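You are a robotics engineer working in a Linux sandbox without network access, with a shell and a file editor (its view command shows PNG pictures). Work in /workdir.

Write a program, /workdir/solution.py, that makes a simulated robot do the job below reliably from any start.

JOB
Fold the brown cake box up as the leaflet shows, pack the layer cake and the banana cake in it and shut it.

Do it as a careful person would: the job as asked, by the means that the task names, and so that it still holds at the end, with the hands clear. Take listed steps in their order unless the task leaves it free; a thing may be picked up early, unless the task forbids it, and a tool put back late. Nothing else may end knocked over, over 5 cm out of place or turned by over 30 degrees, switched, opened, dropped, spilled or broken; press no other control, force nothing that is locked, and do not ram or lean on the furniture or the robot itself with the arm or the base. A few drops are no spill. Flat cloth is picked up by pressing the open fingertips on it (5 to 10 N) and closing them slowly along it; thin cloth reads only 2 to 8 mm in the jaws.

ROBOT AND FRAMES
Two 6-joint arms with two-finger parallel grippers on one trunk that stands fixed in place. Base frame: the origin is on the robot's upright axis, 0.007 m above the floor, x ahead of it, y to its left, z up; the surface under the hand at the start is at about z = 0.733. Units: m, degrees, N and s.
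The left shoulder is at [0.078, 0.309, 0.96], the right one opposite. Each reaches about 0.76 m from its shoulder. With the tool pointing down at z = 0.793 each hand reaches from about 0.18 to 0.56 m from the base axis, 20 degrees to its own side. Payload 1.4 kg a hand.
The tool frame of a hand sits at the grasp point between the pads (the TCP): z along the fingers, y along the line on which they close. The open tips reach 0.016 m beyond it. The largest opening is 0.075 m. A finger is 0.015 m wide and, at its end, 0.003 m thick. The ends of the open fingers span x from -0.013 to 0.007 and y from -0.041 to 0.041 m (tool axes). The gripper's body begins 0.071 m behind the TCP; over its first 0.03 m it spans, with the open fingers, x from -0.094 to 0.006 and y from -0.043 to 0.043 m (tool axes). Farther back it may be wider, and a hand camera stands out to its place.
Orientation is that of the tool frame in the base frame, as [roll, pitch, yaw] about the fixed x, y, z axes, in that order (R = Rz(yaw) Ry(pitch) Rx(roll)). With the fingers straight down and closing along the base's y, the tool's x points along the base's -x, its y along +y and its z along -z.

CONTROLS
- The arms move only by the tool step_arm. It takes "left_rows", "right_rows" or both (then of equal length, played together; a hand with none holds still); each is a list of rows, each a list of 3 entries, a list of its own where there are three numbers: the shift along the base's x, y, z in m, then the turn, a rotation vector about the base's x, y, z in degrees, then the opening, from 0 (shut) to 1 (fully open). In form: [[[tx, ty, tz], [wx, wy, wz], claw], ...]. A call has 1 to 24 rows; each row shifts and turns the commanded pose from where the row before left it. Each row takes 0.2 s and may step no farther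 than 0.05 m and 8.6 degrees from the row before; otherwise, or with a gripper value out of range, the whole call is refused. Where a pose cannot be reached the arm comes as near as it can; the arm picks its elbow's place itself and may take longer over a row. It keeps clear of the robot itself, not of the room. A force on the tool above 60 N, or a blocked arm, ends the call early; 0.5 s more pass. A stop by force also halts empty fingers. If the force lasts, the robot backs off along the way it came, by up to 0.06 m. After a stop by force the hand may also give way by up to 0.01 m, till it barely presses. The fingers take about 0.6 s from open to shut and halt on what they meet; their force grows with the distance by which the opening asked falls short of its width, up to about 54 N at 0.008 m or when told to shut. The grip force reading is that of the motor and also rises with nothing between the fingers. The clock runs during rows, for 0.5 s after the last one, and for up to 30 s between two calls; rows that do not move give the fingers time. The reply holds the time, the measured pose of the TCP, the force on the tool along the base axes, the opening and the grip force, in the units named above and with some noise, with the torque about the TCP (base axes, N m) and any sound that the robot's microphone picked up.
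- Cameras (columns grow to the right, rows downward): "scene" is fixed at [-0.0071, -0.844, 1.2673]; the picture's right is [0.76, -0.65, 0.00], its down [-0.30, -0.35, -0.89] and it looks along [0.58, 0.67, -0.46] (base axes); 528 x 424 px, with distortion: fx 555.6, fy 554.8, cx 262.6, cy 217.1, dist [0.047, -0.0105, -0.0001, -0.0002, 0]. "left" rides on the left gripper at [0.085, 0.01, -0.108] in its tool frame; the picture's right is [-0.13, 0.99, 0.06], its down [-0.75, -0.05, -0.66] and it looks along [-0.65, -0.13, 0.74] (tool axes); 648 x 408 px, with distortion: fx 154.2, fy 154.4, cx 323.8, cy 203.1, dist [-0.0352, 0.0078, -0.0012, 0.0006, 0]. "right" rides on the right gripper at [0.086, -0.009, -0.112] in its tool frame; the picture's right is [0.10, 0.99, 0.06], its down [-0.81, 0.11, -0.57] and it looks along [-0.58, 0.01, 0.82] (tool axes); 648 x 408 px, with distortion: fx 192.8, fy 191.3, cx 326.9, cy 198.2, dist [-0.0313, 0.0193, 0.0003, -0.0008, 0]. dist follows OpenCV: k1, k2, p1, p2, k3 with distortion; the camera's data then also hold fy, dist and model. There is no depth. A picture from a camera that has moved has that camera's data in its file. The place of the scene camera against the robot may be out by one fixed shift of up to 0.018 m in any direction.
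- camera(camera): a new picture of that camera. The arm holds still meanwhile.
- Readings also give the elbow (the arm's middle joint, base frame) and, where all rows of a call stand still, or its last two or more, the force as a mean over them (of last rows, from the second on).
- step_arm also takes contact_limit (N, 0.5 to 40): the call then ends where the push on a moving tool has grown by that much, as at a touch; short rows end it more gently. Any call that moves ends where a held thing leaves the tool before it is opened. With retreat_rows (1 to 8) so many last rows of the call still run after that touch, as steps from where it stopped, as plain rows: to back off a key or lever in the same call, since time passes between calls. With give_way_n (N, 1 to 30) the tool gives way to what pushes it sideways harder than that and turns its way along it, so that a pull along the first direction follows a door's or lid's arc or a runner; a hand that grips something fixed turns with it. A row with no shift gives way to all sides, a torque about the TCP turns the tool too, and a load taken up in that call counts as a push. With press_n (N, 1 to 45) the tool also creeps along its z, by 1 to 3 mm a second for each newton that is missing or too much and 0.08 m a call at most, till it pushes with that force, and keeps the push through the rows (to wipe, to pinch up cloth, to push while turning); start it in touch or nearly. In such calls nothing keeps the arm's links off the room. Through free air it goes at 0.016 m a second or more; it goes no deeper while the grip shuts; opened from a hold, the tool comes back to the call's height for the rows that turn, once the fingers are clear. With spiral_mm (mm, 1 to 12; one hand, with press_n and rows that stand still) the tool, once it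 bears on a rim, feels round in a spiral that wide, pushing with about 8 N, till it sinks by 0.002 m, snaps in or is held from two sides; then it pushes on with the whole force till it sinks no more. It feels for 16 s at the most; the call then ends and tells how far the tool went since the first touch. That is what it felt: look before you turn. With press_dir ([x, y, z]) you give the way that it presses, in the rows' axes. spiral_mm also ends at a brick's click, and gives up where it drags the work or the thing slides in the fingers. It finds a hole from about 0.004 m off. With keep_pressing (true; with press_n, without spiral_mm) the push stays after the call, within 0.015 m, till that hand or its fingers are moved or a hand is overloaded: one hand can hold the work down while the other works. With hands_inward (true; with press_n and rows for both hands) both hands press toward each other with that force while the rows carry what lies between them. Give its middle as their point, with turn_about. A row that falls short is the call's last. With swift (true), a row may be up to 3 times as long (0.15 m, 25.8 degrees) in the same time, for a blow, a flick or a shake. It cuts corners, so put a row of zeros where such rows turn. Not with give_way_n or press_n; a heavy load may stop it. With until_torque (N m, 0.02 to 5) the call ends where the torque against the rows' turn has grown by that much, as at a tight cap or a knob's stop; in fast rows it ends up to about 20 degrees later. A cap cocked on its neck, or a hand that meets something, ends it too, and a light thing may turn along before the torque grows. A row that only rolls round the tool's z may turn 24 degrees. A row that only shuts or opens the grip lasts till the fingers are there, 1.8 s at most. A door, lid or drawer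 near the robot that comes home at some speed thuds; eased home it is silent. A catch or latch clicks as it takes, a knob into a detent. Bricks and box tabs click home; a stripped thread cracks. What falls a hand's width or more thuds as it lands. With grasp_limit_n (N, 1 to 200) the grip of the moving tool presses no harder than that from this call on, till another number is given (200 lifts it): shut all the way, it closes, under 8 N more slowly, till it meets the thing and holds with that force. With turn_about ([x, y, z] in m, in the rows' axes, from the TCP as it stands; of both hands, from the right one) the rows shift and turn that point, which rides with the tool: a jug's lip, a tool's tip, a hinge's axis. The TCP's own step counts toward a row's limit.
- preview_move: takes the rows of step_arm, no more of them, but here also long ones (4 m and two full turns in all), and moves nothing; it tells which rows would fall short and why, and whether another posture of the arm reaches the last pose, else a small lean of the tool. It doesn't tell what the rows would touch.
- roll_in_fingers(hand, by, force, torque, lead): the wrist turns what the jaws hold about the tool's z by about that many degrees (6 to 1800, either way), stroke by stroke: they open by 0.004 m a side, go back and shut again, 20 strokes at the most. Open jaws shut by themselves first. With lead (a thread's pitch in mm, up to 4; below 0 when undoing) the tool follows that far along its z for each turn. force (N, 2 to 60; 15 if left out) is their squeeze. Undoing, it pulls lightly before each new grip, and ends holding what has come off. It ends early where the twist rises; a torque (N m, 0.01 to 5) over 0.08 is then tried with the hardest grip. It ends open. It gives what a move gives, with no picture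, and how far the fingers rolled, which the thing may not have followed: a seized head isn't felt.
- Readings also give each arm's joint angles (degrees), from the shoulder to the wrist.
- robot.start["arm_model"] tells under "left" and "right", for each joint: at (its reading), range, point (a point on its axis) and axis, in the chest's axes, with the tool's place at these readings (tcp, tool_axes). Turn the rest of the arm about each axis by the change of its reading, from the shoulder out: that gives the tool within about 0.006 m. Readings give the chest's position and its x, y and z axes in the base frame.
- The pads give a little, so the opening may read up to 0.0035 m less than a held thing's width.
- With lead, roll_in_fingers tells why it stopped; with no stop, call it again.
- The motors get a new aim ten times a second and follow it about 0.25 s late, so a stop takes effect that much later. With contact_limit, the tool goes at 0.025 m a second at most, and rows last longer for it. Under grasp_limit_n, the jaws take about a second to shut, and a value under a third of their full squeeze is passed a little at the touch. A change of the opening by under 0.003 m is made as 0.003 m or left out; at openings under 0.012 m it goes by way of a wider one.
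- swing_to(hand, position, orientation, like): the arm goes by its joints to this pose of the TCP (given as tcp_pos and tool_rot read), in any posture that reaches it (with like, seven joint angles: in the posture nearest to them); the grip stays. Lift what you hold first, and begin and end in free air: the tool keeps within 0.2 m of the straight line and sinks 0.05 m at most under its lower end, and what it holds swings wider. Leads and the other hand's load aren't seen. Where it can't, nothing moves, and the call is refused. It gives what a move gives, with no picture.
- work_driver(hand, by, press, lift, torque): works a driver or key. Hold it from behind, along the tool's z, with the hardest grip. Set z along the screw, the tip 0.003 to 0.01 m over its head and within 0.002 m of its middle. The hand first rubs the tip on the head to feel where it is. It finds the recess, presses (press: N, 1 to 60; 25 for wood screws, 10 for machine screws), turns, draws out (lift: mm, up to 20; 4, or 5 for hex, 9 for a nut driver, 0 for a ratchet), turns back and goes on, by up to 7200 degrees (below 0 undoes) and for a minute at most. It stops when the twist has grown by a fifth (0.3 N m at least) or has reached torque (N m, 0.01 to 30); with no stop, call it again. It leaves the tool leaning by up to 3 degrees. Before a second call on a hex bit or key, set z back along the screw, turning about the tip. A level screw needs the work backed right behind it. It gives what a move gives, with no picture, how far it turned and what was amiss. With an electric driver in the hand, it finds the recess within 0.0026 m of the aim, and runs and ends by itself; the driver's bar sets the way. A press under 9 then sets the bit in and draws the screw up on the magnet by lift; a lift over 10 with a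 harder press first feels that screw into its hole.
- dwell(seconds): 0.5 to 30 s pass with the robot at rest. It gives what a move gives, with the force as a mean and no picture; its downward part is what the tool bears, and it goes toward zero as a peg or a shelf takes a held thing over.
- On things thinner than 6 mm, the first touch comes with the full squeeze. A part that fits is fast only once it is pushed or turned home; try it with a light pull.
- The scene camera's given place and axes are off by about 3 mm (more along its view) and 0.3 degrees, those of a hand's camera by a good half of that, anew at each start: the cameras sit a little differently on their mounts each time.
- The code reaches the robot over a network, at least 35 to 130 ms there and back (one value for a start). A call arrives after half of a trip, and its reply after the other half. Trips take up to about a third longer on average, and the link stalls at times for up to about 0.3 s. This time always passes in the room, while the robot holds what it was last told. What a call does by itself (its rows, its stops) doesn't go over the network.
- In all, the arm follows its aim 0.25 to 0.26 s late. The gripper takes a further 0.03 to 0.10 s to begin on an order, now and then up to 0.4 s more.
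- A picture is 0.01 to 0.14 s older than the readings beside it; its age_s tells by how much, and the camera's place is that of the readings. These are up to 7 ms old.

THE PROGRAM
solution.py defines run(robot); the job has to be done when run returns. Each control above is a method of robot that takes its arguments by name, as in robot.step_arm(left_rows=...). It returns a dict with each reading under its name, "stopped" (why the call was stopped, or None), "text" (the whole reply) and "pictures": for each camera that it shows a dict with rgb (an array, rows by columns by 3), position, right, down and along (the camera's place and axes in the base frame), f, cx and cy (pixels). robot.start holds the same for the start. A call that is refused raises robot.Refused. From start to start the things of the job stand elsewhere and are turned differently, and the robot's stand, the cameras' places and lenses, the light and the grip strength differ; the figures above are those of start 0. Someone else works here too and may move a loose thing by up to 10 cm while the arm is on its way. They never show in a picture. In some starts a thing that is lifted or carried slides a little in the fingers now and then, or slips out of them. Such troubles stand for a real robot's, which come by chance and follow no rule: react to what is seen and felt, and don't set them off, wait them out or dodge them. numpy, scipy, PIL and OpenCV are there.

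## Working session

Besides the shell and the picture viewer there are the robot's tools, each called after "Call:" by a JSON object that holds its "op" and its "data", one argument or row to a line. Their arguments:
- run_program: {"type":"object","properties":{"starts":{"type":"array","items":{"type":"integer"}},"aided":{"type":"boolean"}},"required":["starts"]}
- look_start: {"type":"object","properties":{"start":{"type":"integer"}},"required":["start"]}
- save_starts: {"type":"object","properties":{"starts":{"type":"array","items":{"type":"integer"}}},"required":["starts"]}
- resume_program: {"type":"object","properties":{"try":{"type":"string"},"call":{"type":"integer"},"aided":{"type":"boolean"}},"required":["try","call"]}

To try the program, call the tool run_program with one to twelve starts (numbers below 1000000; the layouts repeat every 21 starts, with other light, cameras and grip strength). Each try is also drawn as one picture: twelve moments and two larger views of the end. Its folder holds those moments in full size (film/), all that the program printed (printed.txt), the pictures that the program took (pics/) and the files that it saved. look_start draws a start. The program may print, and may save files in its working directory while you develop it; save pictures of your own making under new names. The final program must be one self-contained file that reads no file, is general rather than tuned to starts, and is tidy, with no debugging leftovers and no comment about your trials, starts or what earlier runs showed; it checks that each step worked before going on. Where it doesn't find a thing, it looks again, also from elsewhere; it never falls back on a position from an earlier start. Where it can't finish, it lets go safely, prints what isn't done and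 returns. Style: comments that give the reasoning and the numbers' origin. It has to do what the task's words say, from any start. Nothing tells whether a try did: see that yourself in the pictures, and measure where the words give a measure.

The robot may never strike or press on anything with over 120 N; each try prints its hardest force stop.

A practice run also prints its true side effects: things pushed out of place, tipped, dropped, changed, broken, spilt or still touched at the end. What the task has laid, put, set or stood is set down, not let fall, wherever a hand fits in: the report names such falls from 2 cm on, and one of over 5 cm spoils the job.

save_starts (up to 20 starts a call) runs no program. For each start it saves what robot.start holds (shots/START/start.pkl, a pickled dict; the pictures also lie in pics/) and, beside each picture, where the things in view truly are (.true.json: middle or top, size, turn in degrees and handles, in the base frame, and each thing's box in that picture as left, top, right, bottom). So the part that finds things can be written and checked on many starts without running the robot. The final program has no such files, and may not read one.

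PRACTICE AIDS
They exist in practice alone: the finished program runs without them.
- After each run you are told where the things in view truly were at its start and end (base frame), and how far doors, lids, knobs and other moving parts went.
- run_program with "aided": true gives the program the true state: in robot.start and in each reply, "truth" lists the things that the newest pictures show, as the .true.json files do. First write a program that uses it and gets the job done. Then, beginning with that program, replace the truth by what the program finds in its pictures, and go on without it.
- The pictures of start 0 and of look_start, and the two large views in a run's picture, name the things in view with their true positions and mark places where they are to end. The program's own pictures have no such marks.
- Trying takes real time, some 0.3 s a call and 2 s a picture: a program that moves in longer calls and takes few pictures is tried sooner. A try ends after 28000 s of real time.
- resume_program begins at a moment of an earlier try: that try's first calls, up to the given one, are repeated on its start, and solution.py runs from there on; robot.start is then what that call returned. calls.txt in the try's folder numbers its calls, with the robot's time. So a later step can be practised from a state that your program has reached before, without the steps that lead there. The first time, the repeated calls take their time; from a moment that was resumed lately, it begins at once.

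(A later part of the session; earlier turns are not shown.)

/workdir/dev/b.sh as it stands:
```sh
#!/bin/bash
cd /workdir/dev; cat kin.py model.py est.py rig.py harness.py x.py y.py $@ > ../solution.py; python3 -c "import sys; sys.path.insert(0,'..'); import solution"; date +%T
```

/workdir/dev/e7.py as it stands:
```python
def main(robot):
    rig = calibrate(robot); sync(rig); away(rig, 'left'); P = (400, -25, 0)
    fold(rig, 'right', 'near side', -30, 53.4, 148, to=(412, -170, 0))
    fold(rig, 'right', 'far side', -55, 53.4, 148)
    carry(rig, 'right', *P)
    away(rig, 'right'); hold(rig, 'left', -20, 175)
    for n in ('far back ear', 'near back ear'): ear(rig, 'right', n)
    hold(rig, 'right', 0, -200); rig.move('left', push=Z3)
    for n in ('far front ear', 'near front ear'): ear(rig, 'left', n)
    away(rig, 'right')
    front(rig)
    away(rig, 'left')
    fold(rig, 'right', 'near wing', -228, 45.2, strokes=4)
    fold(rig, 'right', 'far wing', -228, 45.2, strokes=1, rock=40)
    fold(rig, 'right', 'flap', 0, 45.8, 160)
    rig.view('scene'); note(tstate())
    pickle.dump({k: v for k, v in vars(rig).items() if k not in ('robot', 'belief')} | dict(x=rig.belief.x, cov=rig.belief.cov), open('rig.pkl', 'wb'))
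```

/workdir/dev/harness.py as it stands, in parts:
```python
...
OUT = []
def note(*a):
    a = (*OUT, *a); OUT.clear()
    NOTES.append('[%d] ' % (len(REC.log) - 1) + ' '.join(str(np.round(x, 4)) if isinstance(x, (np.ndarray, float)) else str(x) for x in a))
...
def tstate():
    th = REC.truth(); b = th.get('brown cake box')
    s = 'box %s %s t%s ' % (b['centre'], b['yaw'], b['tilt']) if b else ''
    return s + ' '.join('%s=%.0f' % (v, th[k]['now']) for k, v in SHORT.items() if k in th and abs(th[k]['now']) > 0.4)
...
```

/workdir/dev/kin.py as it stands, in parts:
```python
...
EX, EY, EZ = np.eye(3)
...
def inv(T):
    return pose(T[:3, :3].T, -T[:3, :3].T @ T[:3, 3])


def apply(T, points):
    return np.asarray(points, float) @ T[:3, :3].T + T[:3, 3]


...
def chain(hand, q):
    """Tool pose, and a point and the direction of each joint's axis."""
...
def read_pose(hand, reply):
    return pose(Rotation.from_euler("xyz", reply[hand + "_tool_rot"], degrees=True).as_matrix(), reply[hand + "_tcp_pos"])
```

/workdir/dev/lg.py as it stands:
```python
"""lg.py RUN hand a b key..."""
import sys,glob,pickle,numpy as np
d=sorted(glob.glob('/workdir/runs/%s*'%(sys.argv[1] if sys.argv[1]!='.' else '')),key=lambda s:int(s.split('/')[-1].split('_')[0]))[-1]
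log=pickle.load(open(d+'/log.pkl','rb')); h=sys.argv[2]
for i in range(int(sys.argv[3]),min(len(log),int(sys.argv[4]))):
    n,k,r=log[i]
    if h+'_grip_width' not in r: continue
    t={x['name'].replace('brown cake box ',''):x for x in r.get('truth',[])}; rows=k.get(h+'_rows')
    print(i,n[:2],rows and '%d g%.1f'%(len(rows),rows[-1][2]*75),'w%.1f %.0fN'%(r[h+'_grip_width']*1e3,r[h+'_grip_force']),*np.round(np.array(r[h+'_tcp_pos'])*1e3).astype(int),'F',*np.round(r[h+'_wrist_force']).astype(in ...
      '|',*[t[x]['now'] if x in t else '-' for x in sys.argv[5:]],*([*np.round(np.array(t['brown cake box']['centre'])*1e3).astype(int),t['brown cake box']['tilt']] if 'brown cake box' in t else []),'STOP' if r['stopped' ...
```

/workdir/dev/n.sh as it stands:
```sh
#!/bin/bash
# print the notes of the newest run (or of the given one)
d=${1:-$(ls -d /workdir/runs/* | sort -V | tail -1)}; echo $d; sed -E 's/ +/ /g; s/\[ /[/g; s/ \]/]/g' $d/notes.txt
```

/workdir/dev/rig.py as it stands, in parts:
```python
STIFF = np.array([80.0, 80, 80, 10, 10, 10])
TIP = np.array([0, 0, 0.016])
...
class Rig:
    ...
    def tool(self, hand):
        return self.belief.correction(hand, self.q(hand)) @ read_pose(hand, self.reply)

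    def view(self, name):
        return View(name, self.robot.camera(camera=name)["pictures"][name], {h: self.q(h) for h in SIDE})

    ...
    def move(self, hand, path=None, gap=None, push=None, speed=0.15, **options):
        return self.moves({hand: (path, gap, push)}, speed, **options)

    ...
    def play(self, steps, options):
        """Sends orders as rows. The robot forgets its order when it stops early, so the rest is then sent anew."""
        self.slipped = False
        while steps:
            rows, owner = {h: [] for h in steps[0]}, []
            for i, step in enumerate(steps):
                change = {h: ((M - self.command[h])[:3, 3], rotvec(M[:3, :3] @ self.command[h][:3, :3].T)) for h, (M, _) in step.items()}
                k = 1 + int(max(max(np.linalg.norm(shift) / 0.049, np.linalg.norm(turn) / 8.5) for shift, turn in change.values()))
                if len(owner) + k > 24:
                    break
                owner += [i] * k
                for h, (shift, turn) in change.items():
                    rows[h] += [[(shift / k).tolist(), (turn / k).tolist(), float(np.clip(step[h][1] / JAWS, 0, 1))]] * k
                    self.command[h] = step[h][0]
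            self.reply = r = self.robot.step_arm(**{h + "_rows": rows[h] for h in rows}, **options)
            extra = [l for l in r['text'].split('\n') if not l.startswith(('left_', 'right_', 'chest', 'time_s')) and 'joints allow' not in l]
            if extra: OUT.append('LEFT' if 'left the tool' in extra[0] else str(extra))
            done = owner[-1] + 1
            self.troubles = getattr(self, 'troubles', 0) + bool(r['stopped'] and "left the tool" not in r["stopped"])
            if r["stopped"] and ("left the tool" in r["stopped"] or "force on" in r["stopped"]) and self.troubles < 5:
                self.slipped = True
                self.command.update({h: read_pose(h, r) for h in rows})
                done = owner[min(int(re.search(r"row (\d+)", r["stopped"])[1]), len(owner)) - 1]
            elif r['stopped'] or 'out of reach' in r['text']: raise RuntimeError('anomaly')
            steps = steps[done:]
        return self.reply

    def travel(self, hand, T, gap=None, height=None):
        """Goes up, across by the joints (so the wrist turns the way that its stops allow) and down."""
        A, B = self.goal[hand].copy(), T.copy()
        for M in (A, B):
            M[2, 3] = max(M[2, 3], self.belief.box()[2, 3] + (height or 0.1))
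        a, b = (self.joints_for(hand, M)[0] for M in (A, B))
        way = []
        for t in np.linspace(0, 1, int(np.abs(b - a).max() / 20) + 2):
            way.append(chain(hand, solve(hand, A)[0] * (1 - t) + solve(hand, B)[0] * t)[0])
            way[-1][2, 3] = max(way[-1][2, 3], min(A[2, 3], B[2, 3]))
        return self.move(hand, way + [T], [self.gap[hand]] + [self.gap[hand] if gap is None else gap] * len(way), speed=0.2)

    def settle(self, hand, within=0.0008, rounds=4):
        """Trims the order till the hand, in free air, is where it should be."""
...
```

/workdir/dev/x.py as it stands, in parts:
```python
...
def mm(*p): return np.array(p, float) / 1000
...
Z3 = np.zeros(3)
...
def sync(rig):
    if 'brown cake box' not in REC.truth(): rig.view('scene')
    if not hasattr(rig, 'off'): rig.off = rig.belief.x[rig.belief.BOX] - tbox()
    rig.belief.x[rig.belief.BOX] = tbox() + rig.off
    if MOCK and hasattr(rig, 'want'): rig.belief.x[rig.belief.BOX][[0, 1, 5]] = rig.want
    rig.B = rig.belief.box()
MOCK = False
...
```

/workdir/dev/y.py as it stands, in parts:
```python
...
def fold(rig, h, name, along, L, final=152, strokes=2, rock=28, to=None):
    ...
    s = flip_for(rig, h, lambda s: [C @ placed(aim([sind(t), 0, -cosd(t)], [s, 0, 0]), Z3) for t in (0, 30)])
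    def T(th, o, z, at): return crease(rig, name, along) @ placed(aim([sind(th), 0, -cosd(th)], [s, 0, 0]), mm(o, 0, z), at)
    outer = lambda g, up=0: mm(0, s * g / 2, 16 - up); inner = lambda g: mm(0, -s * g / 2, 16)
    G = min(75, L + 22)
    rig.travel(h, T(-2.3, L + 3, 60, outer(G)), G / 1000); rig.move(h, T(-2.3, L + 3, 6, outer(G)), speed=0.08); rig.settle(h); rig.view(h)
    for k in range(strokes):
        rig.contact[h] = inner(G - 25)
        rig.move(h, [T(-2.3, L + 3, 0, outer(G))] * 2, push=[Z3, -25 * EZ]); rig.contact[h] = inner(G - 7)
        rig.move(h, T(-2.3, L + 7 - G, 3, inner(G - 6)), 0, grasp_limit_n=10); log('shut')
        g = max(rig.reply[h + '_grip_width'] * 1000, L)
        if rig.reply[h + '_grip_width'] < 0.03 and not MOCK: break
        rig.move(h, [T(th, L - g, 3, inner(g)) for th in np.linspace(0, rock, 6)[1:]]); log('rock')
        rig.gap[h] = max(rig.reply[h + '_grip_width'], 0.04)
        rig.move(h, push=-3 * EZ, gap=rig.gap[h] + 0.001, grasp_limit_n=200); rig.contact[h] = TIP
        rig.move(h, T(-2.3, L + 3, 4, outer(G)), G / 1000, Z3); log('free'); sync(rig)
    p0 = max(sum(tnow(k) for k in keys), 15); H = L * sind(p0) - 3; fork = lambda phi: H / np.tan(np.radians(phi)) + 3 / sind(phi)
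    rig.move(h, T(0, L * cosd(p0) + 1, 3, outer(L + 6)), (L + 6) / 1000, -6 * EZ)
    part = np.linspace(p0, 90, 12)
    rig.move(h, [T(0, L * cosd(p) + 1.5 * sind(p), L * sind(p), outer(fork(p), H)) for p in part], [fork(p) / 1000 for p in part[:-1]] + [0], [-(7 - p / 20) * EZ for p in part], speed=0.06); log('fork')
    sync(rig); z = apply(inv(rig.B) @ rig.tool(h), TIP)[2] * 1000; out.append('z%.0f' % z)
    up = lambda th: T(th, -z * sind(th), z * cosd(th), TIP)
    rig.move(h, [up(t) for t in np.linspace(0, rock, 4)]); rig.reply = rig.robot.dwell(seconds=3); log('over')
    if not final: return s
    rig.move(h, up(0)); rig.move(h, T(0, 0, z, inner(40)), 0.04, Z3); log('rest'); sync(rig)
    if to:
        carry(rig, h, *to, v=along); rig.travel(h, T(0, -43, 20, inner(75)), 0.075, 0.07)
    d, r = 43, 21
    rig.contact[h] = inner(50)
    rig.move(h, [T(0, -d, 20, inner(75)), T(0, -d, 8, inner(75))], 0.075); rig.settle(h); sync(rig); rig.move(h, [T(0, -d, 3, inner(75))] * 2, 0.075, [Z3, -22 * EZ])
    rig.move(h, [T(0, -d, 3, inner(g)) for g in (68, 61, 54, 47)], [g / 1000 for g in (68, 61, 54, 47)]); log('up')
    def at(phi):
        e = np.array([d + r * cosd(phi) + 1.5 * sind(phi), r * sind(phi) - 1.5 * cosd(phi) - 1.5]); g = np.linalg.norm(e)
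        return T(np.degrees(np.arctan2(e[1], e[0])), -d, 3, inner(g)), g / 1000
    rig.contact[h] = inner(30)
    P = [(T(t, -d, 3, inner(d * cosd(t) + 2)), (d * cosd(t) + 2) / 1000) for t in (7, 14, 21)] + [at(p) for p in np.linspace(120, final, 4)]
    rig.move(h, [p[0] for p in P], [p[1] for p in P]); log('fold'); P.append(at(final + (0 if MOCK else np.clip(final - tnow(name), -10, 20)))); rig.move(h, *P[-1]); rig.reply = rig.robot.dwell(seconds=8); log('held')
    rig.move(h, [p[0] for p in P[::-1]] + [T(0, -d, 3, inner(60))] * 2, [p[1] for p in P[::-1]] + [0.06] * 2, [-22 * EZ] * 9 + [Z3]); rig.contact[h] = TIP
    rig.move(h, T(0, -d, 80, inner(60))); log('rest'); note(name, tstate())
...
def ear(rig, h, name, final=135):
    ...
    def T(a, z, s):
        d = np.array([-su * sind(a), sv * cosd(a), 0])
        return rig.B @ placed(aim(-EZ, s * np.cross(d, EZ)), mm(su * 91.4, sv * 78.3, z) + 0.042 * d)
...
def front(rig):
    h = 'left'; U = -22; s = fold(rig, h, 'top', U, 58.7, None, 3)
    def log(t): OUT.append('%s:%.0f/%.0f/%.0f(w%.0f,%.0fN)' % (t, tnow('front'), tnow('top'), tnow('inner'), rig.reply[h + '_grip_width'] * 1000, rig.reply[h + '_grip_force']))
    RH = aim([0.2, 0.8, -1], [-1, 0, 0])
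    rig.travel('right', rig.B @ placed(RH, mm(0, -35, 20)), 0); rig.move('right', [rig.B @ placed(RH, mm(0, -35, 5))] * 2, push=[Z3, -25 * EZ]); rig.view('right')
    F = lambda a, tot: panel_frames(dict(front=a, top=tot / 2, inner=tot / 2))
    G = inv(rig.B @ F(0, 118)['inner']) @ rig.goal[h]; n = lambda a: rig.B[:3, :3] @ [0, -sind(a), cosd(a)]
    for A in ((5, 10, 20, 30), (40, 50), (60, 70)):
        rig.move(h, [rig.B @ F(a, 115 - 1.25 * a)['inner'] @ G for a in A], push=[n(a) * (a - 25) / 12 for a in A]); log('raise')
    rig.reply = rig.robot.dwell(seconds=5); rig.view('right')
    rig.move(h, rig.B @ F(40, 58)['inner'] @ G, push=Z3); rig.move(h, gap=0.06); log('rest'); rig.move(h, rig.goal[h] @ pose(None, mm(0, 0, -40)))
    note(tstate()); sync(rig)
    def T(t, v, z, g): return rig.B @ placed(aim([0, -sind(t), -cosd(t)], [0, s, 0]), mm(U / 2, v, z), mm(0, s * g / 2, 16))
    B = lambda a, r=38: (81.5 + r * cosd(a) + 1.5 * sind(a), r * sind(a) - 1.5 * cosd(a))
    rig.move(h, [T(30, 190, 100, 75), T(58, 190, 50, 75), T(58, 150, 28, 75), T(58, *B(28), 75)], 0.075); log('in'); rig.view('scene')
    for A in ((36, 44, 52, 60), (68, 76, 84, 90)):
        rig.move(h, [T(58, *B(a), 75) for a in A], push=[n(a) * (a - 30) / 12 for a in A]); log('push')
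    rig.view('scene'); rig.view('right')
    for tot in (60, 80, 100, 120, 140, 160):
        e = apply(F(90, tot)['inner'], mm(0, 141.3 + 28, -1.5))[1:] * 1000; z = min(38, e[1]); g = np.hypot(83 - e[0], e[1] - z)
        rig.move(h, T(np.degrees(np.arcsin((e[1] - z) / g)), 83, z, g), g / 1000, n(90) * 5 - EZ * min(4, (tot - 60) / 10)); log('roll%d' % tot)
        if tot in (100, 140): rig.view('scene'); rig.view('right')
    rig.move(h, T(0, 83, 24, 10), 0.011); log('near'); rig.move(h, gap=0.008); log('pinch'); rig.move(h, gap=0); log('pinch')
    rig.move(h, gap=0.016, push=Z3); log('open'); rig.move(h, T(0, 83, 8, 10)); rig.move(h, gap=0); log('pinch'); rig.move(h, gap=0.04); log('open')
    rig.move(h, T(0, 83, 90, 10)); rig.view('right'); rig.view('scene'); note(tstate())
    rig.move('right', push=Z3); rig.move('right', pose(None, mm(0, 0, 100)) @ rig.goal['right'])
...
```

```bash
cd /workdir/dev; ./n.sh | tail -n +4
```

```text
[61] shut:-0(w67,20N) rock:38(w64,9N) free:13(w73,0N) shut:13(w65,17N) rock:50(w60,9N) free:20(w72,0N) fork:72(w7,12N) z36 over:113(w2,52N) rest:63(w40,0N) carry [420.3 -168.3 0.9]
[74] up:78(w47,0N) fold:126(w29,2N) held:132(w24,3N) rest:77(w60,0N) near side box [0.432, -0.172, 0.746] -179.0 t0 RS=77 LS=0
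[109] shut:0(w73,7N) rock:38(w64,11N) free:16(w74,0N) shut:16(w69,16N) rock:58(w62,9N) free:13(w73,0N) fork:16(w0,37N) z32 over:16(w0,37N) rest:16(w40,0N) up:7(w47,2N) fold:11(w27,0N) held:11(w23,0N) rest:11(w60,0N) far side box [0.43, -0.171, 0.746] -177.0 t0 RS=76 LS=11 LW=1
[116] carry [403.3 -25.3 -0.3]
[128] far back ear at 0.4 box [0.413, -0.029, 0.746] 179.0 t0 RS=77 LS=11 LW=1
[136] near back ear at 134.8 box [0.411, -0.03, 0.746] 179.0 t0 RS=77 LS=11 RBE=79
[147] far front ear at 0.0 box [0.411, -0.03, 0.746] 179.0 t0 LS=11 RBE=79 LW=1
[155] near front ear at 133.8 box [0.41, -0.03, 0.746] 179.0 t0 RS=77 RFE=78 RBE=79 LW=1
[191] shut:0/0(w70,19N) rock:23/15(w67,10N) free:5/-1(w74,0N) shut:5/-1(w70,10N) rock:26/16(w66,11N) free:8/1(w74,0N) shut:8/2(w69,12N) rock:30/18(w65,9N) free:10/3(w73,1N) fork:36/25(w8,16N) z42 over:40/54(w8,14N) raise:14/36/55(w2,52N) raise:32/30/41(w2,53N) raise:50/22/27(w2,52N) rest:26/21/31(w60,0N) box [0.412, -0.07, 0.746] 178.0 t0 RS=77 LS=11 RFE=78 RBE=78 FW=26 WT=21 IW=31
[214] in:26/21/31(w75,0N) push:44/21/31(w75,0N) push:85/21/31(w75,0N) roll60:93/21/32(w46,1N) roll80:96/27/39(w43,0N) roll100:96/28/42(w38,0N) roll120:96/29/44(w34,0N) roll140:96/30/46(w26,0N) roll160:95/32/47(w18,0N) near:95/35/45(w12,1N) pinch:95/36/44(w8,2N) pinch:95/38/43(w0,40N) open:90/39/46(w16,0N) pinch:94/39/46(w0,40N) ["left hand out of reach, approached as far as the arm can: row 1 (row 1: the arm can't take that pose from this posture; short by 0.0 m and 5.0 degrees)"] EXC RuntimeError('anomaly') play:428 < moves:403 < move:381 < front:671 < main:690
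```

```bash
cd /workdir/dev; python3 lg.py . left 176 212 'front wall' 'wall top' 'inner wall'; python3 pic.py . 196s:100,130,400,380 201s:100,130,400,380 197r 202r
```

```text
176 st 5 g75.0 w72.8 1N 386 130 765 F 0 0 0 | -0.0 10.4 3.0 410 -28 746 0 
177 st 3 g64.7 w65.1 0N 386 128 763 F 4 0 5 | -0.0 10.4 3.5 410 -27 746 0 
178 st 12 g0.0 w7.7 16N 388 105 806 F -2 3 2 | 4.6 35.5 25.1 411 -49 746 0 
179 st 7 g0.0 w7.5 14N 384 58 798 F -7 7 6 | -0.0 40.3 54.1 412 -70 746 0 
180 dw None w7.5 14N 385 58 798 F -3 2 5 | -0.0 40.1 54.4 412 -70 746 0 
181 st None w7.5 14N 385 58 798 F -3 2 4 | -0.0 39.2 55.5 412 -70 746 0 
182 st None w7.3 13N 385 57 797 F -3 2 4 | -0.0 38.9 56.2 412 -70 746 0 
184 st 4 g0.0 w2.2 52N 386 50 816 F -6 4 -2 | 14.1 36.0 55.1 412 -70 746 0 
185 st 2 g0.0 w2.0 53N 386 43 833 F -2 2 -1 | 32.0 29.8 40.7 412 -70 746 0 
186 st 2 g0.0 w2.0 52N 386 32 848 F 4 0 -3 | 50.1 21.7 27.0 412 -70 746 0 
187 dw None w2.0 52N 386 32 848 F 2 0 -1 | 50.4 21.3 27.0 412 -70 746 0 
189 st 2 g0.0 w2.0 52N 388 52 834 F 11 -6 0 | 30.4 25.5 41.0 412 -70 746 0 
190 st 1 g60.0 w60.2 0N 386 57 834 F 1 -1 -1 | 25.9 20.6 31.0 412 -70 746 0 
191 st 2 g60.0 w60.2 0N 388 53 871 F 5 -2 -1 | 25.9 20.6 31.0 412 -70 746 0 
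192 st 14 g75.0 w75.0 0N 399 48 815 F 3 1 -1 | 26.5 20.6 31.0 412 -70 746 0 
194 st 4 g75.0 w75.0 0N 397 36 826 F -1 4 -2 | 44.2 20.6 31.0 412 -71 746 0 
195 st 4 g75.0 w75.0 0N 395 13 835 F -4 5 0 | 84.8 20.6 31.0 412 -71 746 0 
198 st 1 g46.0 w46.1 1N 396 13 828 F -2 3 1 | 92.9 20.9 31.9 412 -71 746 0 
199 st 2 g42.5 w43.2 0N 398 4 824 F -1 5 2 | 95.7 27.4 39.1 412 -71 746 0 
200 st 2 g38.1 w37.9 0N 399 -2 825 F -6 7 7 | 95.9 28.2 41.8 412 -71 746 0 
203 st 2 g32.9 w34.5 0N 398 -9 826 F -6 9 10 | 96.0 29.0 43.7 412 -71 746 0 
204 st 2 g27.0 w25.7 0N 399 -17 826 F -2 6 12 | 95.5 30.3 46.0 412 -71 746 0 
207 st 1 g19.2 w18.4 0N 399 -20 824 F 2 2 13 | 95.2 32.3 47.4 412 -71 746 0 
208 st 1 g11.0 w11.6 1N 399 -19 824 F -1 3 15 | 95.0 35.2 45.0 412 -71 746 0 
209 st 1 g8.0 w7.5 2N 399 -18 824 F 0 3 14 | 94.9 36.3 44.5 412 -71 746 0 
210 st 1 g0.0 w0.0 40N 399 -14 823 F 0 4 13 | 94.9 37.9 43.3 412 -71 746 0 
211 st 3 g16.0 w15.8 0N 401 -14 825 F -3 0 12 | 90.5 38.6 46.4 412 -71 746 0 
```

View /tmp/a.png

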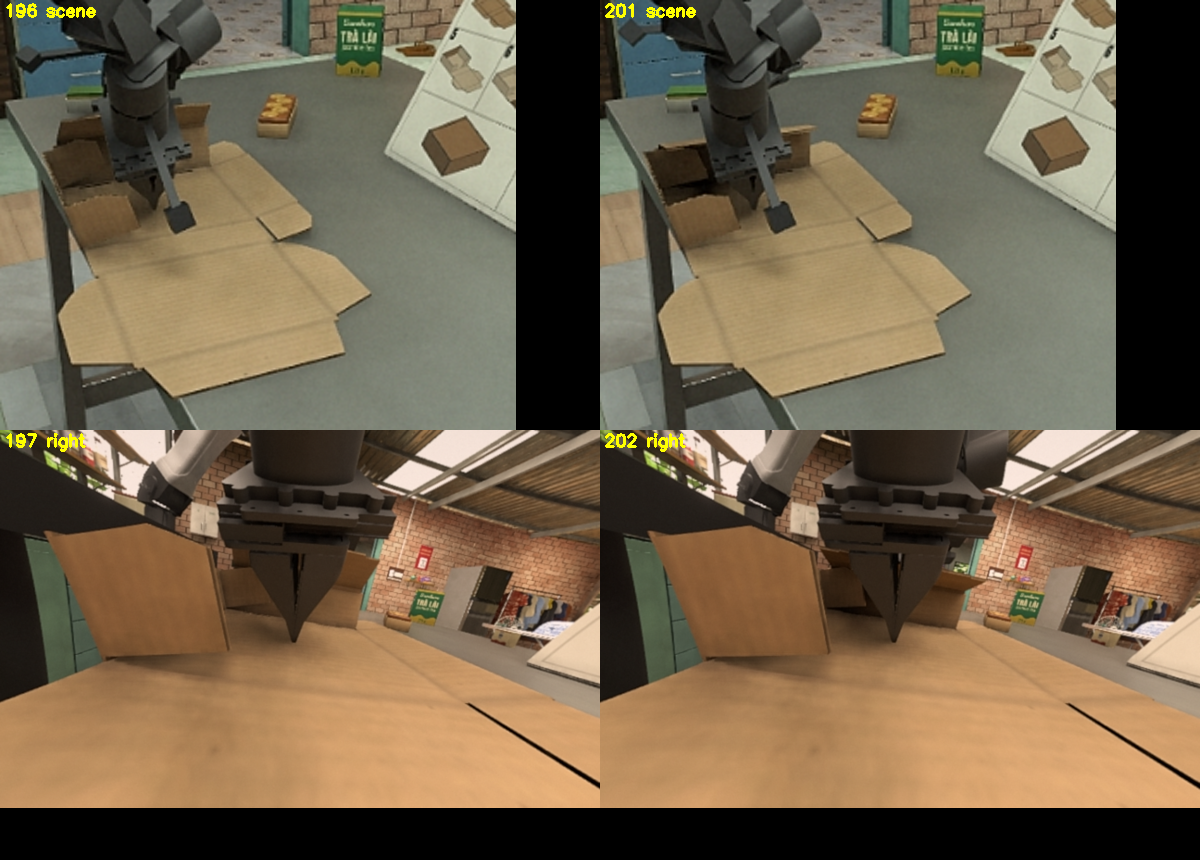

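```bash
cd /workdir/dev; python3 - <<'E'
s=open('y.py').read()
s=s.replace("""        rig.move(h, push=-3 * EZ, gap=rig.gap[h] + 0.001, grasp_limit_n=200); rig.contact[h] = TIP
        rig.move(h, T(-2.3, L + 3, 4, outer(G)), G / 1000, Z3); log('free'); sync(rig)""","""        w = rig.gap[h] * 1000
        rig.move(h, [T(rock, L - g, 3, inner(w)), T(rock, L - g, 3, inner(w + 5)), T(rock, L - g + 4, 5, inner(75)), T(0, L + 8, 6, outer(75))], [w / 1000 + 0.003, w / 1000 + 0.006, 0.075, 0.075], [-20 * EZ, -12 * EZ, Z3, Z3], grasp_limit_n=200)
        rig.contact[h] = TIP; log('free'); sync(rig); rig.move(h, T(-2.3, L + 3, 5, outer(G)), G / 1000); rig.settle(h, 0.0015)""")
s=s.replace("[fork(p) / 1000 for p in part[:-1]] + [0], [-(7 - p / 20) * EZ for p in part], speed=0.06); log('fork')","[fork(p) / 1000 for p in part], [-(7 - p / 20) * EZ for p in part], speed=0.06); log('fork'); rig.move(h, gap=0); log('shut')")
s=s.replace("rig.move(h, *P[-1]);","rig.contact[h] = TIP; rig.move(h, *P[-1], -(40 if 'side' in name else 25) * EZ);")
s=s.replace("log('shut')\n        g = max","\n        g = max")
s=s.replace("B = lambda a, r=38:","B = lambda a, r=30:").replace("n(a) * (a - 30) / 12 for a in A]); log('push')","n(a) * (a - 25) / 8 for a in A]); log('push')")
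s=s.replace("n(a) * (a - 25) / 12 for a in A]); log('raise')","n(a) * (a - 10) / 9 for a in A]); log('raise')")
a=s.index("    for tot in (60, 80"); b=s.index("    rig.move(h, T(0, 83, 24, 10), 0.011)")
s=s[:a]+'''    down = 1
    for tot in (55, 70, 85, 100, 115, 130, 145, 160):
        e = apply(F(90, tot)['inner'], mm(0, 141.3 + 32, -1.5))[1:] * 1000; z = min(28, e[1]); g = np.hypot(83 - e[0], e[1] - z)
        rig.move(h, T(np.degrees(np.arcsin((e[1] - z) / g)), 83, z, g), g / 1000, n(90) * 6 - EZ * down, speed=0.04); log('roll%d' % tot)
        b = apply(inv(rig.B) @ rig.tool(h), mm(0, s * g / 2, 16)) * 1000; OUT.append('B%.0f,%.0f d%.1f' % (b[1], b[2], down)); down = np.clip(down + 0.8 + 0.3 * (b[2] - z), 0, 18)
        if tot in (100, 145): rig.view('scene'); rig.view('right'); note(tstate())
'''+s[b:]
s=s.replace("rig.move(h, gap=0.04); log('open')\n    rig.move(h, T(0, 83, 90, 10))","rig.move(h, gap=0.04); log('open')\n    rig.move(h, T(15, 83, 80, 10))")
open('y.py','w').write(s)
s=open('e7.py').read()
s=s.replace("ear(rig, 'left', n)","ear(rig, 'left', n, 118)").replace("ear(rig, 'right', n)","ear(rig, 'right', n, 140)")
open('e7.py','w').write(s)
E
./b.sh e7.py; python3 mock.py 5 | cut -c1-30,250-; python3 - <<'E'
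import pickle,numpy as np
log=pickle.load(open('/workdir/runs/023_start5/log.pkl','rb'))
print(log[213][2]['left_joint angles'],log[214][2]['left_joint angles'],log[214][1])
E
```

```text
09:24:04
mock done 296
[36.3, 51.5, 0.0, 67.2, 55.6, 82.4, 35.9] [35.8, 50.4, 0.0, 67.2, 58.3, 83.5, 35.9] {'left_rows': [[[0.0, 0.0, 0.0], [0.0, 0.0, 0.0], 0.5333333333333333]]}
```

```bash
cd /workdir/dev; python3 - <<'E'
s=open('rig.py').read()
s=s.replace("""            elif r['stopped'] or 'out of reach' in r['text']: raise RuntimeError('anomaly')
""","""            elif r['stopped'] or 'would meet' in r['text']: raise RuntimeError('anomaly')
            elif 'out of reach' in r['text']:
                for h in rows:
                    felt = self.felt_order(h)
                    OUT.append('felt-cmd %s felt-read %s' % (np.round((felt - self.command[h])[:3, 3] * 1000), np.round((felt - read_pose(h, r))[:3, 3] * 1000)))
                    self.command[h] = min((self.command[h], read_pose(h, r)), key=lambda M: np.linalg.norm((M - felt)[:3, 3]))
""")
s=s.replace("    def travel",'''    def felt_order(self, hand):
        """The pose that the motors strive for: the force readings are their springs' pull toward it."""
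        q = self.q(hand)
        M, points, axes = chain(hand, q)
        torque = np.cross(axes, M[:3, 3] - points) @ self.reply[hand + "_wrist_force"] + axes @ self.reply[hand + "_wrist_torque"]
        return chain(hand, q - np.degrees(torque / STIFF))[0]

    def travel''')
open('rig.py','w').write(s)
s=open('e7.py').read()
s=s.replace("P = (400, -25, 0)","P = (400, -25, 0)\n    if not MOCK: note({k: v for k, v in robot.preview_move(left_rows=[[[0,0,0],[0,0,0],1]]).items() if k != 'truth'})")
open('e7.py','w').write(s)
E
./b.sh e7.py
```

```text
09:24:19
```

Call:
{"op": "run_program", "data": {
  "starts": [5],
  "aided": true
}}

```text
start 5: the program ran to its end; ended at 667 s after 365 calls; force stops 0; side effects: none; picture: runs/024_start5/film.png
truly, at the start (base frame, m): brown cake box middle [0.488, -0.129, 0.746], turned 174.0 degrees; layer cake middle [0.45, 0.303, 0.759], turned 161.0 degrees; brown cake box inside top [0.487, -0.131, 0.747], turned 174.0 degrees; banana cake middle [0.654, 0.12, 0.759], turned 58.0 degrees; brown cake box right side middle [0.37, -0.117, 0.746], turned to 0.0 degrees (shut 90.0, open 0.0); brown cake box right back ear middle [0.36, -0.225, 0.746], turned to 0.0 degrees (shut 90.0, open 0.0); brown cake box right front ear middle [0.381, -0.01, 0.746], turned to -0.0 degrees (shut 90.0, open 0.0); brown cake box right lid wing middle [0.36, -0.332, 0.746], turned to 0.0 degrees (shut 90.0, open 0.0); brown cake box back wall middle [0.477, -0.237, 0.746], turned to -0.0 degrees (shut 90.0, open 0.0); brown cake box front wall middle [0.498, -0.021, 0.746], turned to -0.0 degrees (shut 90.0, open 0.0); brown cake box lid middle [0.467, -0.339, 0.746], turned to 0.0 degrees (shut 90.0, open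 0.0); brown cake box wall top middle [0.501, 0.008, 0.746], turned to -0.0 degrees (shut 90.0, open 0.0); brown cake box inner wall middle [0.504, 0.038, 0.746], turned to -0.0 degrees (shut 90.0, open 0.0); brown cake box left side middle [0.605, -0.141, 0.746], turned to 0.0 degrees (shut 90.0, open 0.0); brown cake box left back ear middle [0.594, -0.248, 0.746], turned to 0.0 degrees (shut 90.0, open 0.0); brown cake box lid flap middle [0.457, -0.437, 0.746], turned to 0.0 degrees (shut 90.0, open 0.0)
truly, at the end (base frame, m): brown cake box middle [0.444, -0.123, 0.746], turned -180.0 degrees; layer cake middle [0.45, 0.303, 0.759], turned 161.0 degrees; brown cake box inside top [0.444, -0.124, 0.747], turned -180.0 degrees; banana cake middle [0.654, 0.12, 0.759], turned 58.0 degrees; brown cake box lid flap middle [0.444, -0.408, 0.768], turned to 96.4 degrees (shut 90.0, open 0.0); brown cake box lid middle [0.444, -0.334, 0.746], turned to 0.0 degrees (shut 90.0, open 0.0); brown cake box left lid wing middle [0.551, -0.337, 0.746], turned to 0.4 degrees (shut 90.0, open 0.0); brown cake box right lid wing middle [0.337, -0.337, 0.746], turned to 0.1 degrees (shut 90.0, open 0.0); brown cake box back wall middle [0.444, -0.231, 0.746], turned to -0.0 degrees (shut 90.0, open 0.0); brown cake box left back ear middle [0.516, -0.206, 0.78], turned to 79.9 degrees (shut 90.0, open 0.0); brown cake box right back ear middle [0.371, -0.206, 0.78], turned to 80.4 degrees (shut 90.0, open 0.0); brown cake box left side middle [0.543, -0.123, 0.771], turned to 72.8 degrees (shut 90.0, open 0.0); brown cake box right side middle [0.344, -0.123, 0.771], turned to 71.6 degrees (shut 90.0, open 0.0); brown cake box inner wall middle [0.444, 0.014, 0.81], turned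 to 12.3 degrees (shut 90.0, open 0.0); brown cake box wall top middle [0.444, 0.001, 0.784], turned to 10.9 degrees (shut 90.0, open 0.0); brown cake box right front ear middle [0.37, -0.033, 0.779], turned to 67.4 degrees (shut 90.0, open 0.0)
truly, parts that move: brown cake box right side turns from 90 (shut) to 0 (open) degrees: 0 at the start, 0 to 147 on the way, 71.6 at the end; brown cake box right back ear turns from 90 (shut) to 0 (open) degrees: 0 at the start, -25.5 to 139.4 on the way, 80.4 at the end; brown cake box right front ear turns from 90 (shut) to 0 (open) degrees: -0 at the start, -25.3 to 117.3 on the way, 67.4 at the end; brown cake box right lid wing turns from 90 (shut) to 0 (open) degrees: 0 at the start, 0 to 0.1 on the way, 0.1 at the end; brown cake box back wall turns from 90 (shut) to 0 (open) degrees: -0 at the start, -0.6 to 1 on the way, -0 at the end; brown cake box front wall turns from 90 (shut) to 0 (open) degrees: -0 at the start, -1 to 83.5 on the way, 42.3 at the end; brown cake box lid turns from 90 (shut) to 0 (open) degrees: 0 at the start, -0.1 to 0.4 on the way, 0 at the end; brown cake box wall top turns from 90 (shut) to 0 (open) degrees: -0 at the start, -0.9 to 32.9 on the way, 10.9 at the end
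```

```bash
cd /workdir/dev; ./n.sh | tail -n +4
```

```text
[30] {'stopped': None, 'text': 'every row is in reach', 'every row is in reach': '', 'pictures': {}}
[67] rock:38(w64,7N) free:14(w75,0N) rock:52(w61,7N) free:22(w74,0N) LEFT fork:83(w4,6N) shut:83(w4,6N) z36 over:111(w4,6N) rest:62(w40,0N) carry [417.3 -168.6 0.3]
[81] up:81(w47,0N) fold:134(w28,1N) held:147(w24,4N) rest:87(w60,0N) near side box [0.428, -0.17, 0.746] 180.0 t0 RS=87 RFE=-10 RBE=-10
[116] rock:40(w66,10N) free:15(w75,0N) rock:57(w64,8N) free:26(w75,0N) LEFT LEFT fork:85(w4,6N) shut:85(w4,6N) z28 over:115(w4,5N) rest:64(w40,0N) up:86(w47,0N) fold:138(w29,3N) held:151(w26,5N) rest:90(w60,0N) far side box [0.432, -0.17, 0.746] -179.0 t0 RS=86 LS=90 RFE=-10 LFE=-21 RBE=-10 LBE=-21
[121] carry [401.3 -26.6 0.]
[133] far back ear at 139.4 box [0.412, -0.03, 0.746] -180.0 t0 RS=87 LS=90 RFE=-10 LFE=-21 RBE=-10 LBE=80
[141] near back ear at 139.4 box [0.411, -0.03, 0.746] 180.0 t0 RS=88 LS=90 RFE=-10 LFE=-21 RBE=81 LBE=80
[152] far front ear at 117.4 box [0.411, -0.03, 0.746] 180.0 t0 LS=88 LFE=68 RBE=81 LBE=80
[160] near front ear at 117.3 box [0.41, -0.03, 0.746] 180.0 t0 RS=86 RFE=68 LFE=68 RBE=81
[198] rock:24/15(w68,6N) free:5/-1(w75,0N) rock:25/15(w65,10N) free:6/-1(w74,0N) rock:28/14(w65,7N) free:8/-1(w73,0N) fork:24/11(w7,30N) shut:24/11(w7,30N) z44 over:33/38(w7,29N) raise:17/30/35(w4,52N) raise:36/27/31(w2,53N) raise:57/18/19(w2,52N) ["left hand out of reach, approached as far as the arm can: row 1 (row 1: the arm can't take that pose from this posture; short by 0.0 m and 4.0 degrees)"] felt-cmd [-4. -17. -2.] felt-read [-6. 9. -1.] rest:30/16/20(w60,0N) box [0.415, -0.105, 0.746] 180.0 t0 RS=75 LS=76 RFE=68 LFE=68 RBE=81 LBE=80 FW=30 WT=16 IW=20
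[210] in:30/16/20(w73,0N) push:45/16/20(w73,1N) push:72/16/20(w73,0N) roll55:72/16/20(w58,0N) B99,49 d1.0 roll70:34/17/20(w55,0N) B124,26 d8.0 roll85:34/17/21(w52,0N) B114,9 d8.2 roll100:53/16/20(w46,1N) B101,24 d3.4 box [0.415, -0.105, 0.746] 180.0 t0 RS=72 LS=72 RFE=74 LFE=75 RBE=81 LBE=80 FW=53 WT=16 IW=20
[215] roll115:60/16/20(w42,1N) B97,27 d2.8 roll130:66/16/20(w36,0N) B95,27 d3.3 roll145:75/16/20(w27,1N) B92,28 d3.9 box [0.415, -0.105, 0.746] 180.0 t0 RS=72 LS=72 RFE=84 LFE=84 RBE=81 LBE=80 FW=75 WT=16 IW=20
[227] roll160:78/13/19(w21,3N) B90,28 d4.7 near:80/8/16(w13,6N) LEFT pinch:73/9/13(w7,4N) pinch:82/-1/7(w2,45N) open:58/10/17(w16,1N) pinch:84/2/3(w2,52N) open:56/12/14(w40,0N) box [0.428, -0.133, 0.746] 179.0 t0 RS=71 LS=73 RFE=75 LFE=76 RBE=81 LBE=80 FW=55 WT=12 IW=13
[293] rock:0(w12,0N) free:0(w75,0N) rock:0(w18,0N) free:0(w75,0N) rock:0(w0,40N) free:0(w75,0N) rock:0(w28,0N) free:0(w75,0N) fork:0(w3,0N) shut:0(w0,40N) z73 over:0(w0,40N) rest:0(w40,0N) up:0(w47,0N) fold:0(w27,0N) held:0(w24,0N) rest:0(w60,0N) near wing box [0.449, -0.141, 0.746] -178.0 t0 RS=71 LS=73 RFE=68 LFE=69 RBE=81 LBE=80 FW=43
[329] ['right hand out of reach, approached as far as the arm can: row 18 (row 18: joint 4 at its end (1 is at the shoulder); short by 0.004 m and 2.0 degrees)'] felt-cmd [60. 62. 71.] felt-read [25. 5. 4.] rock:0(w11,0N) free:0(w75,0N) fork:-0(w3,0N) shut:-0(w0,40N) z25 over:0(w0,40N) rest:0(w40,0N) up:0(w47,0N) fold:0(w26,0N) held:0(w22,0N) rest:0(w60,0N) far wing box [0.437, -0.125, 0.746] -179.0 t0 RS=71 LS=73 LFE=69 RBE=81 LBE=80 IW=12
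[364] rock:44(w62,7N) free:18(w73,0N) rock:62(w56,9N) free:28(w75,0N) LEFT fork:85(w4,4N) shut:89(w2,52N) z24 over:117(w2,52N) rest:66(w40,0N) up:85(w47,1N) fold:160(w24,0N) held:162(w24,0N) rest:96(w60,0N) flap box [0.444, -0.123, 0.746] -180.0 t0 RS=72 LS=73 RFE=67 RBE=80 LBE=80 WT=11 IW=12 FL=96
[365] box [0.444, -0.123, 0.746] -180.0 t0 RS=72 LS=73 RFE=67 RBE=80 LBE=80 WT=11 IW=12 FL=96
```

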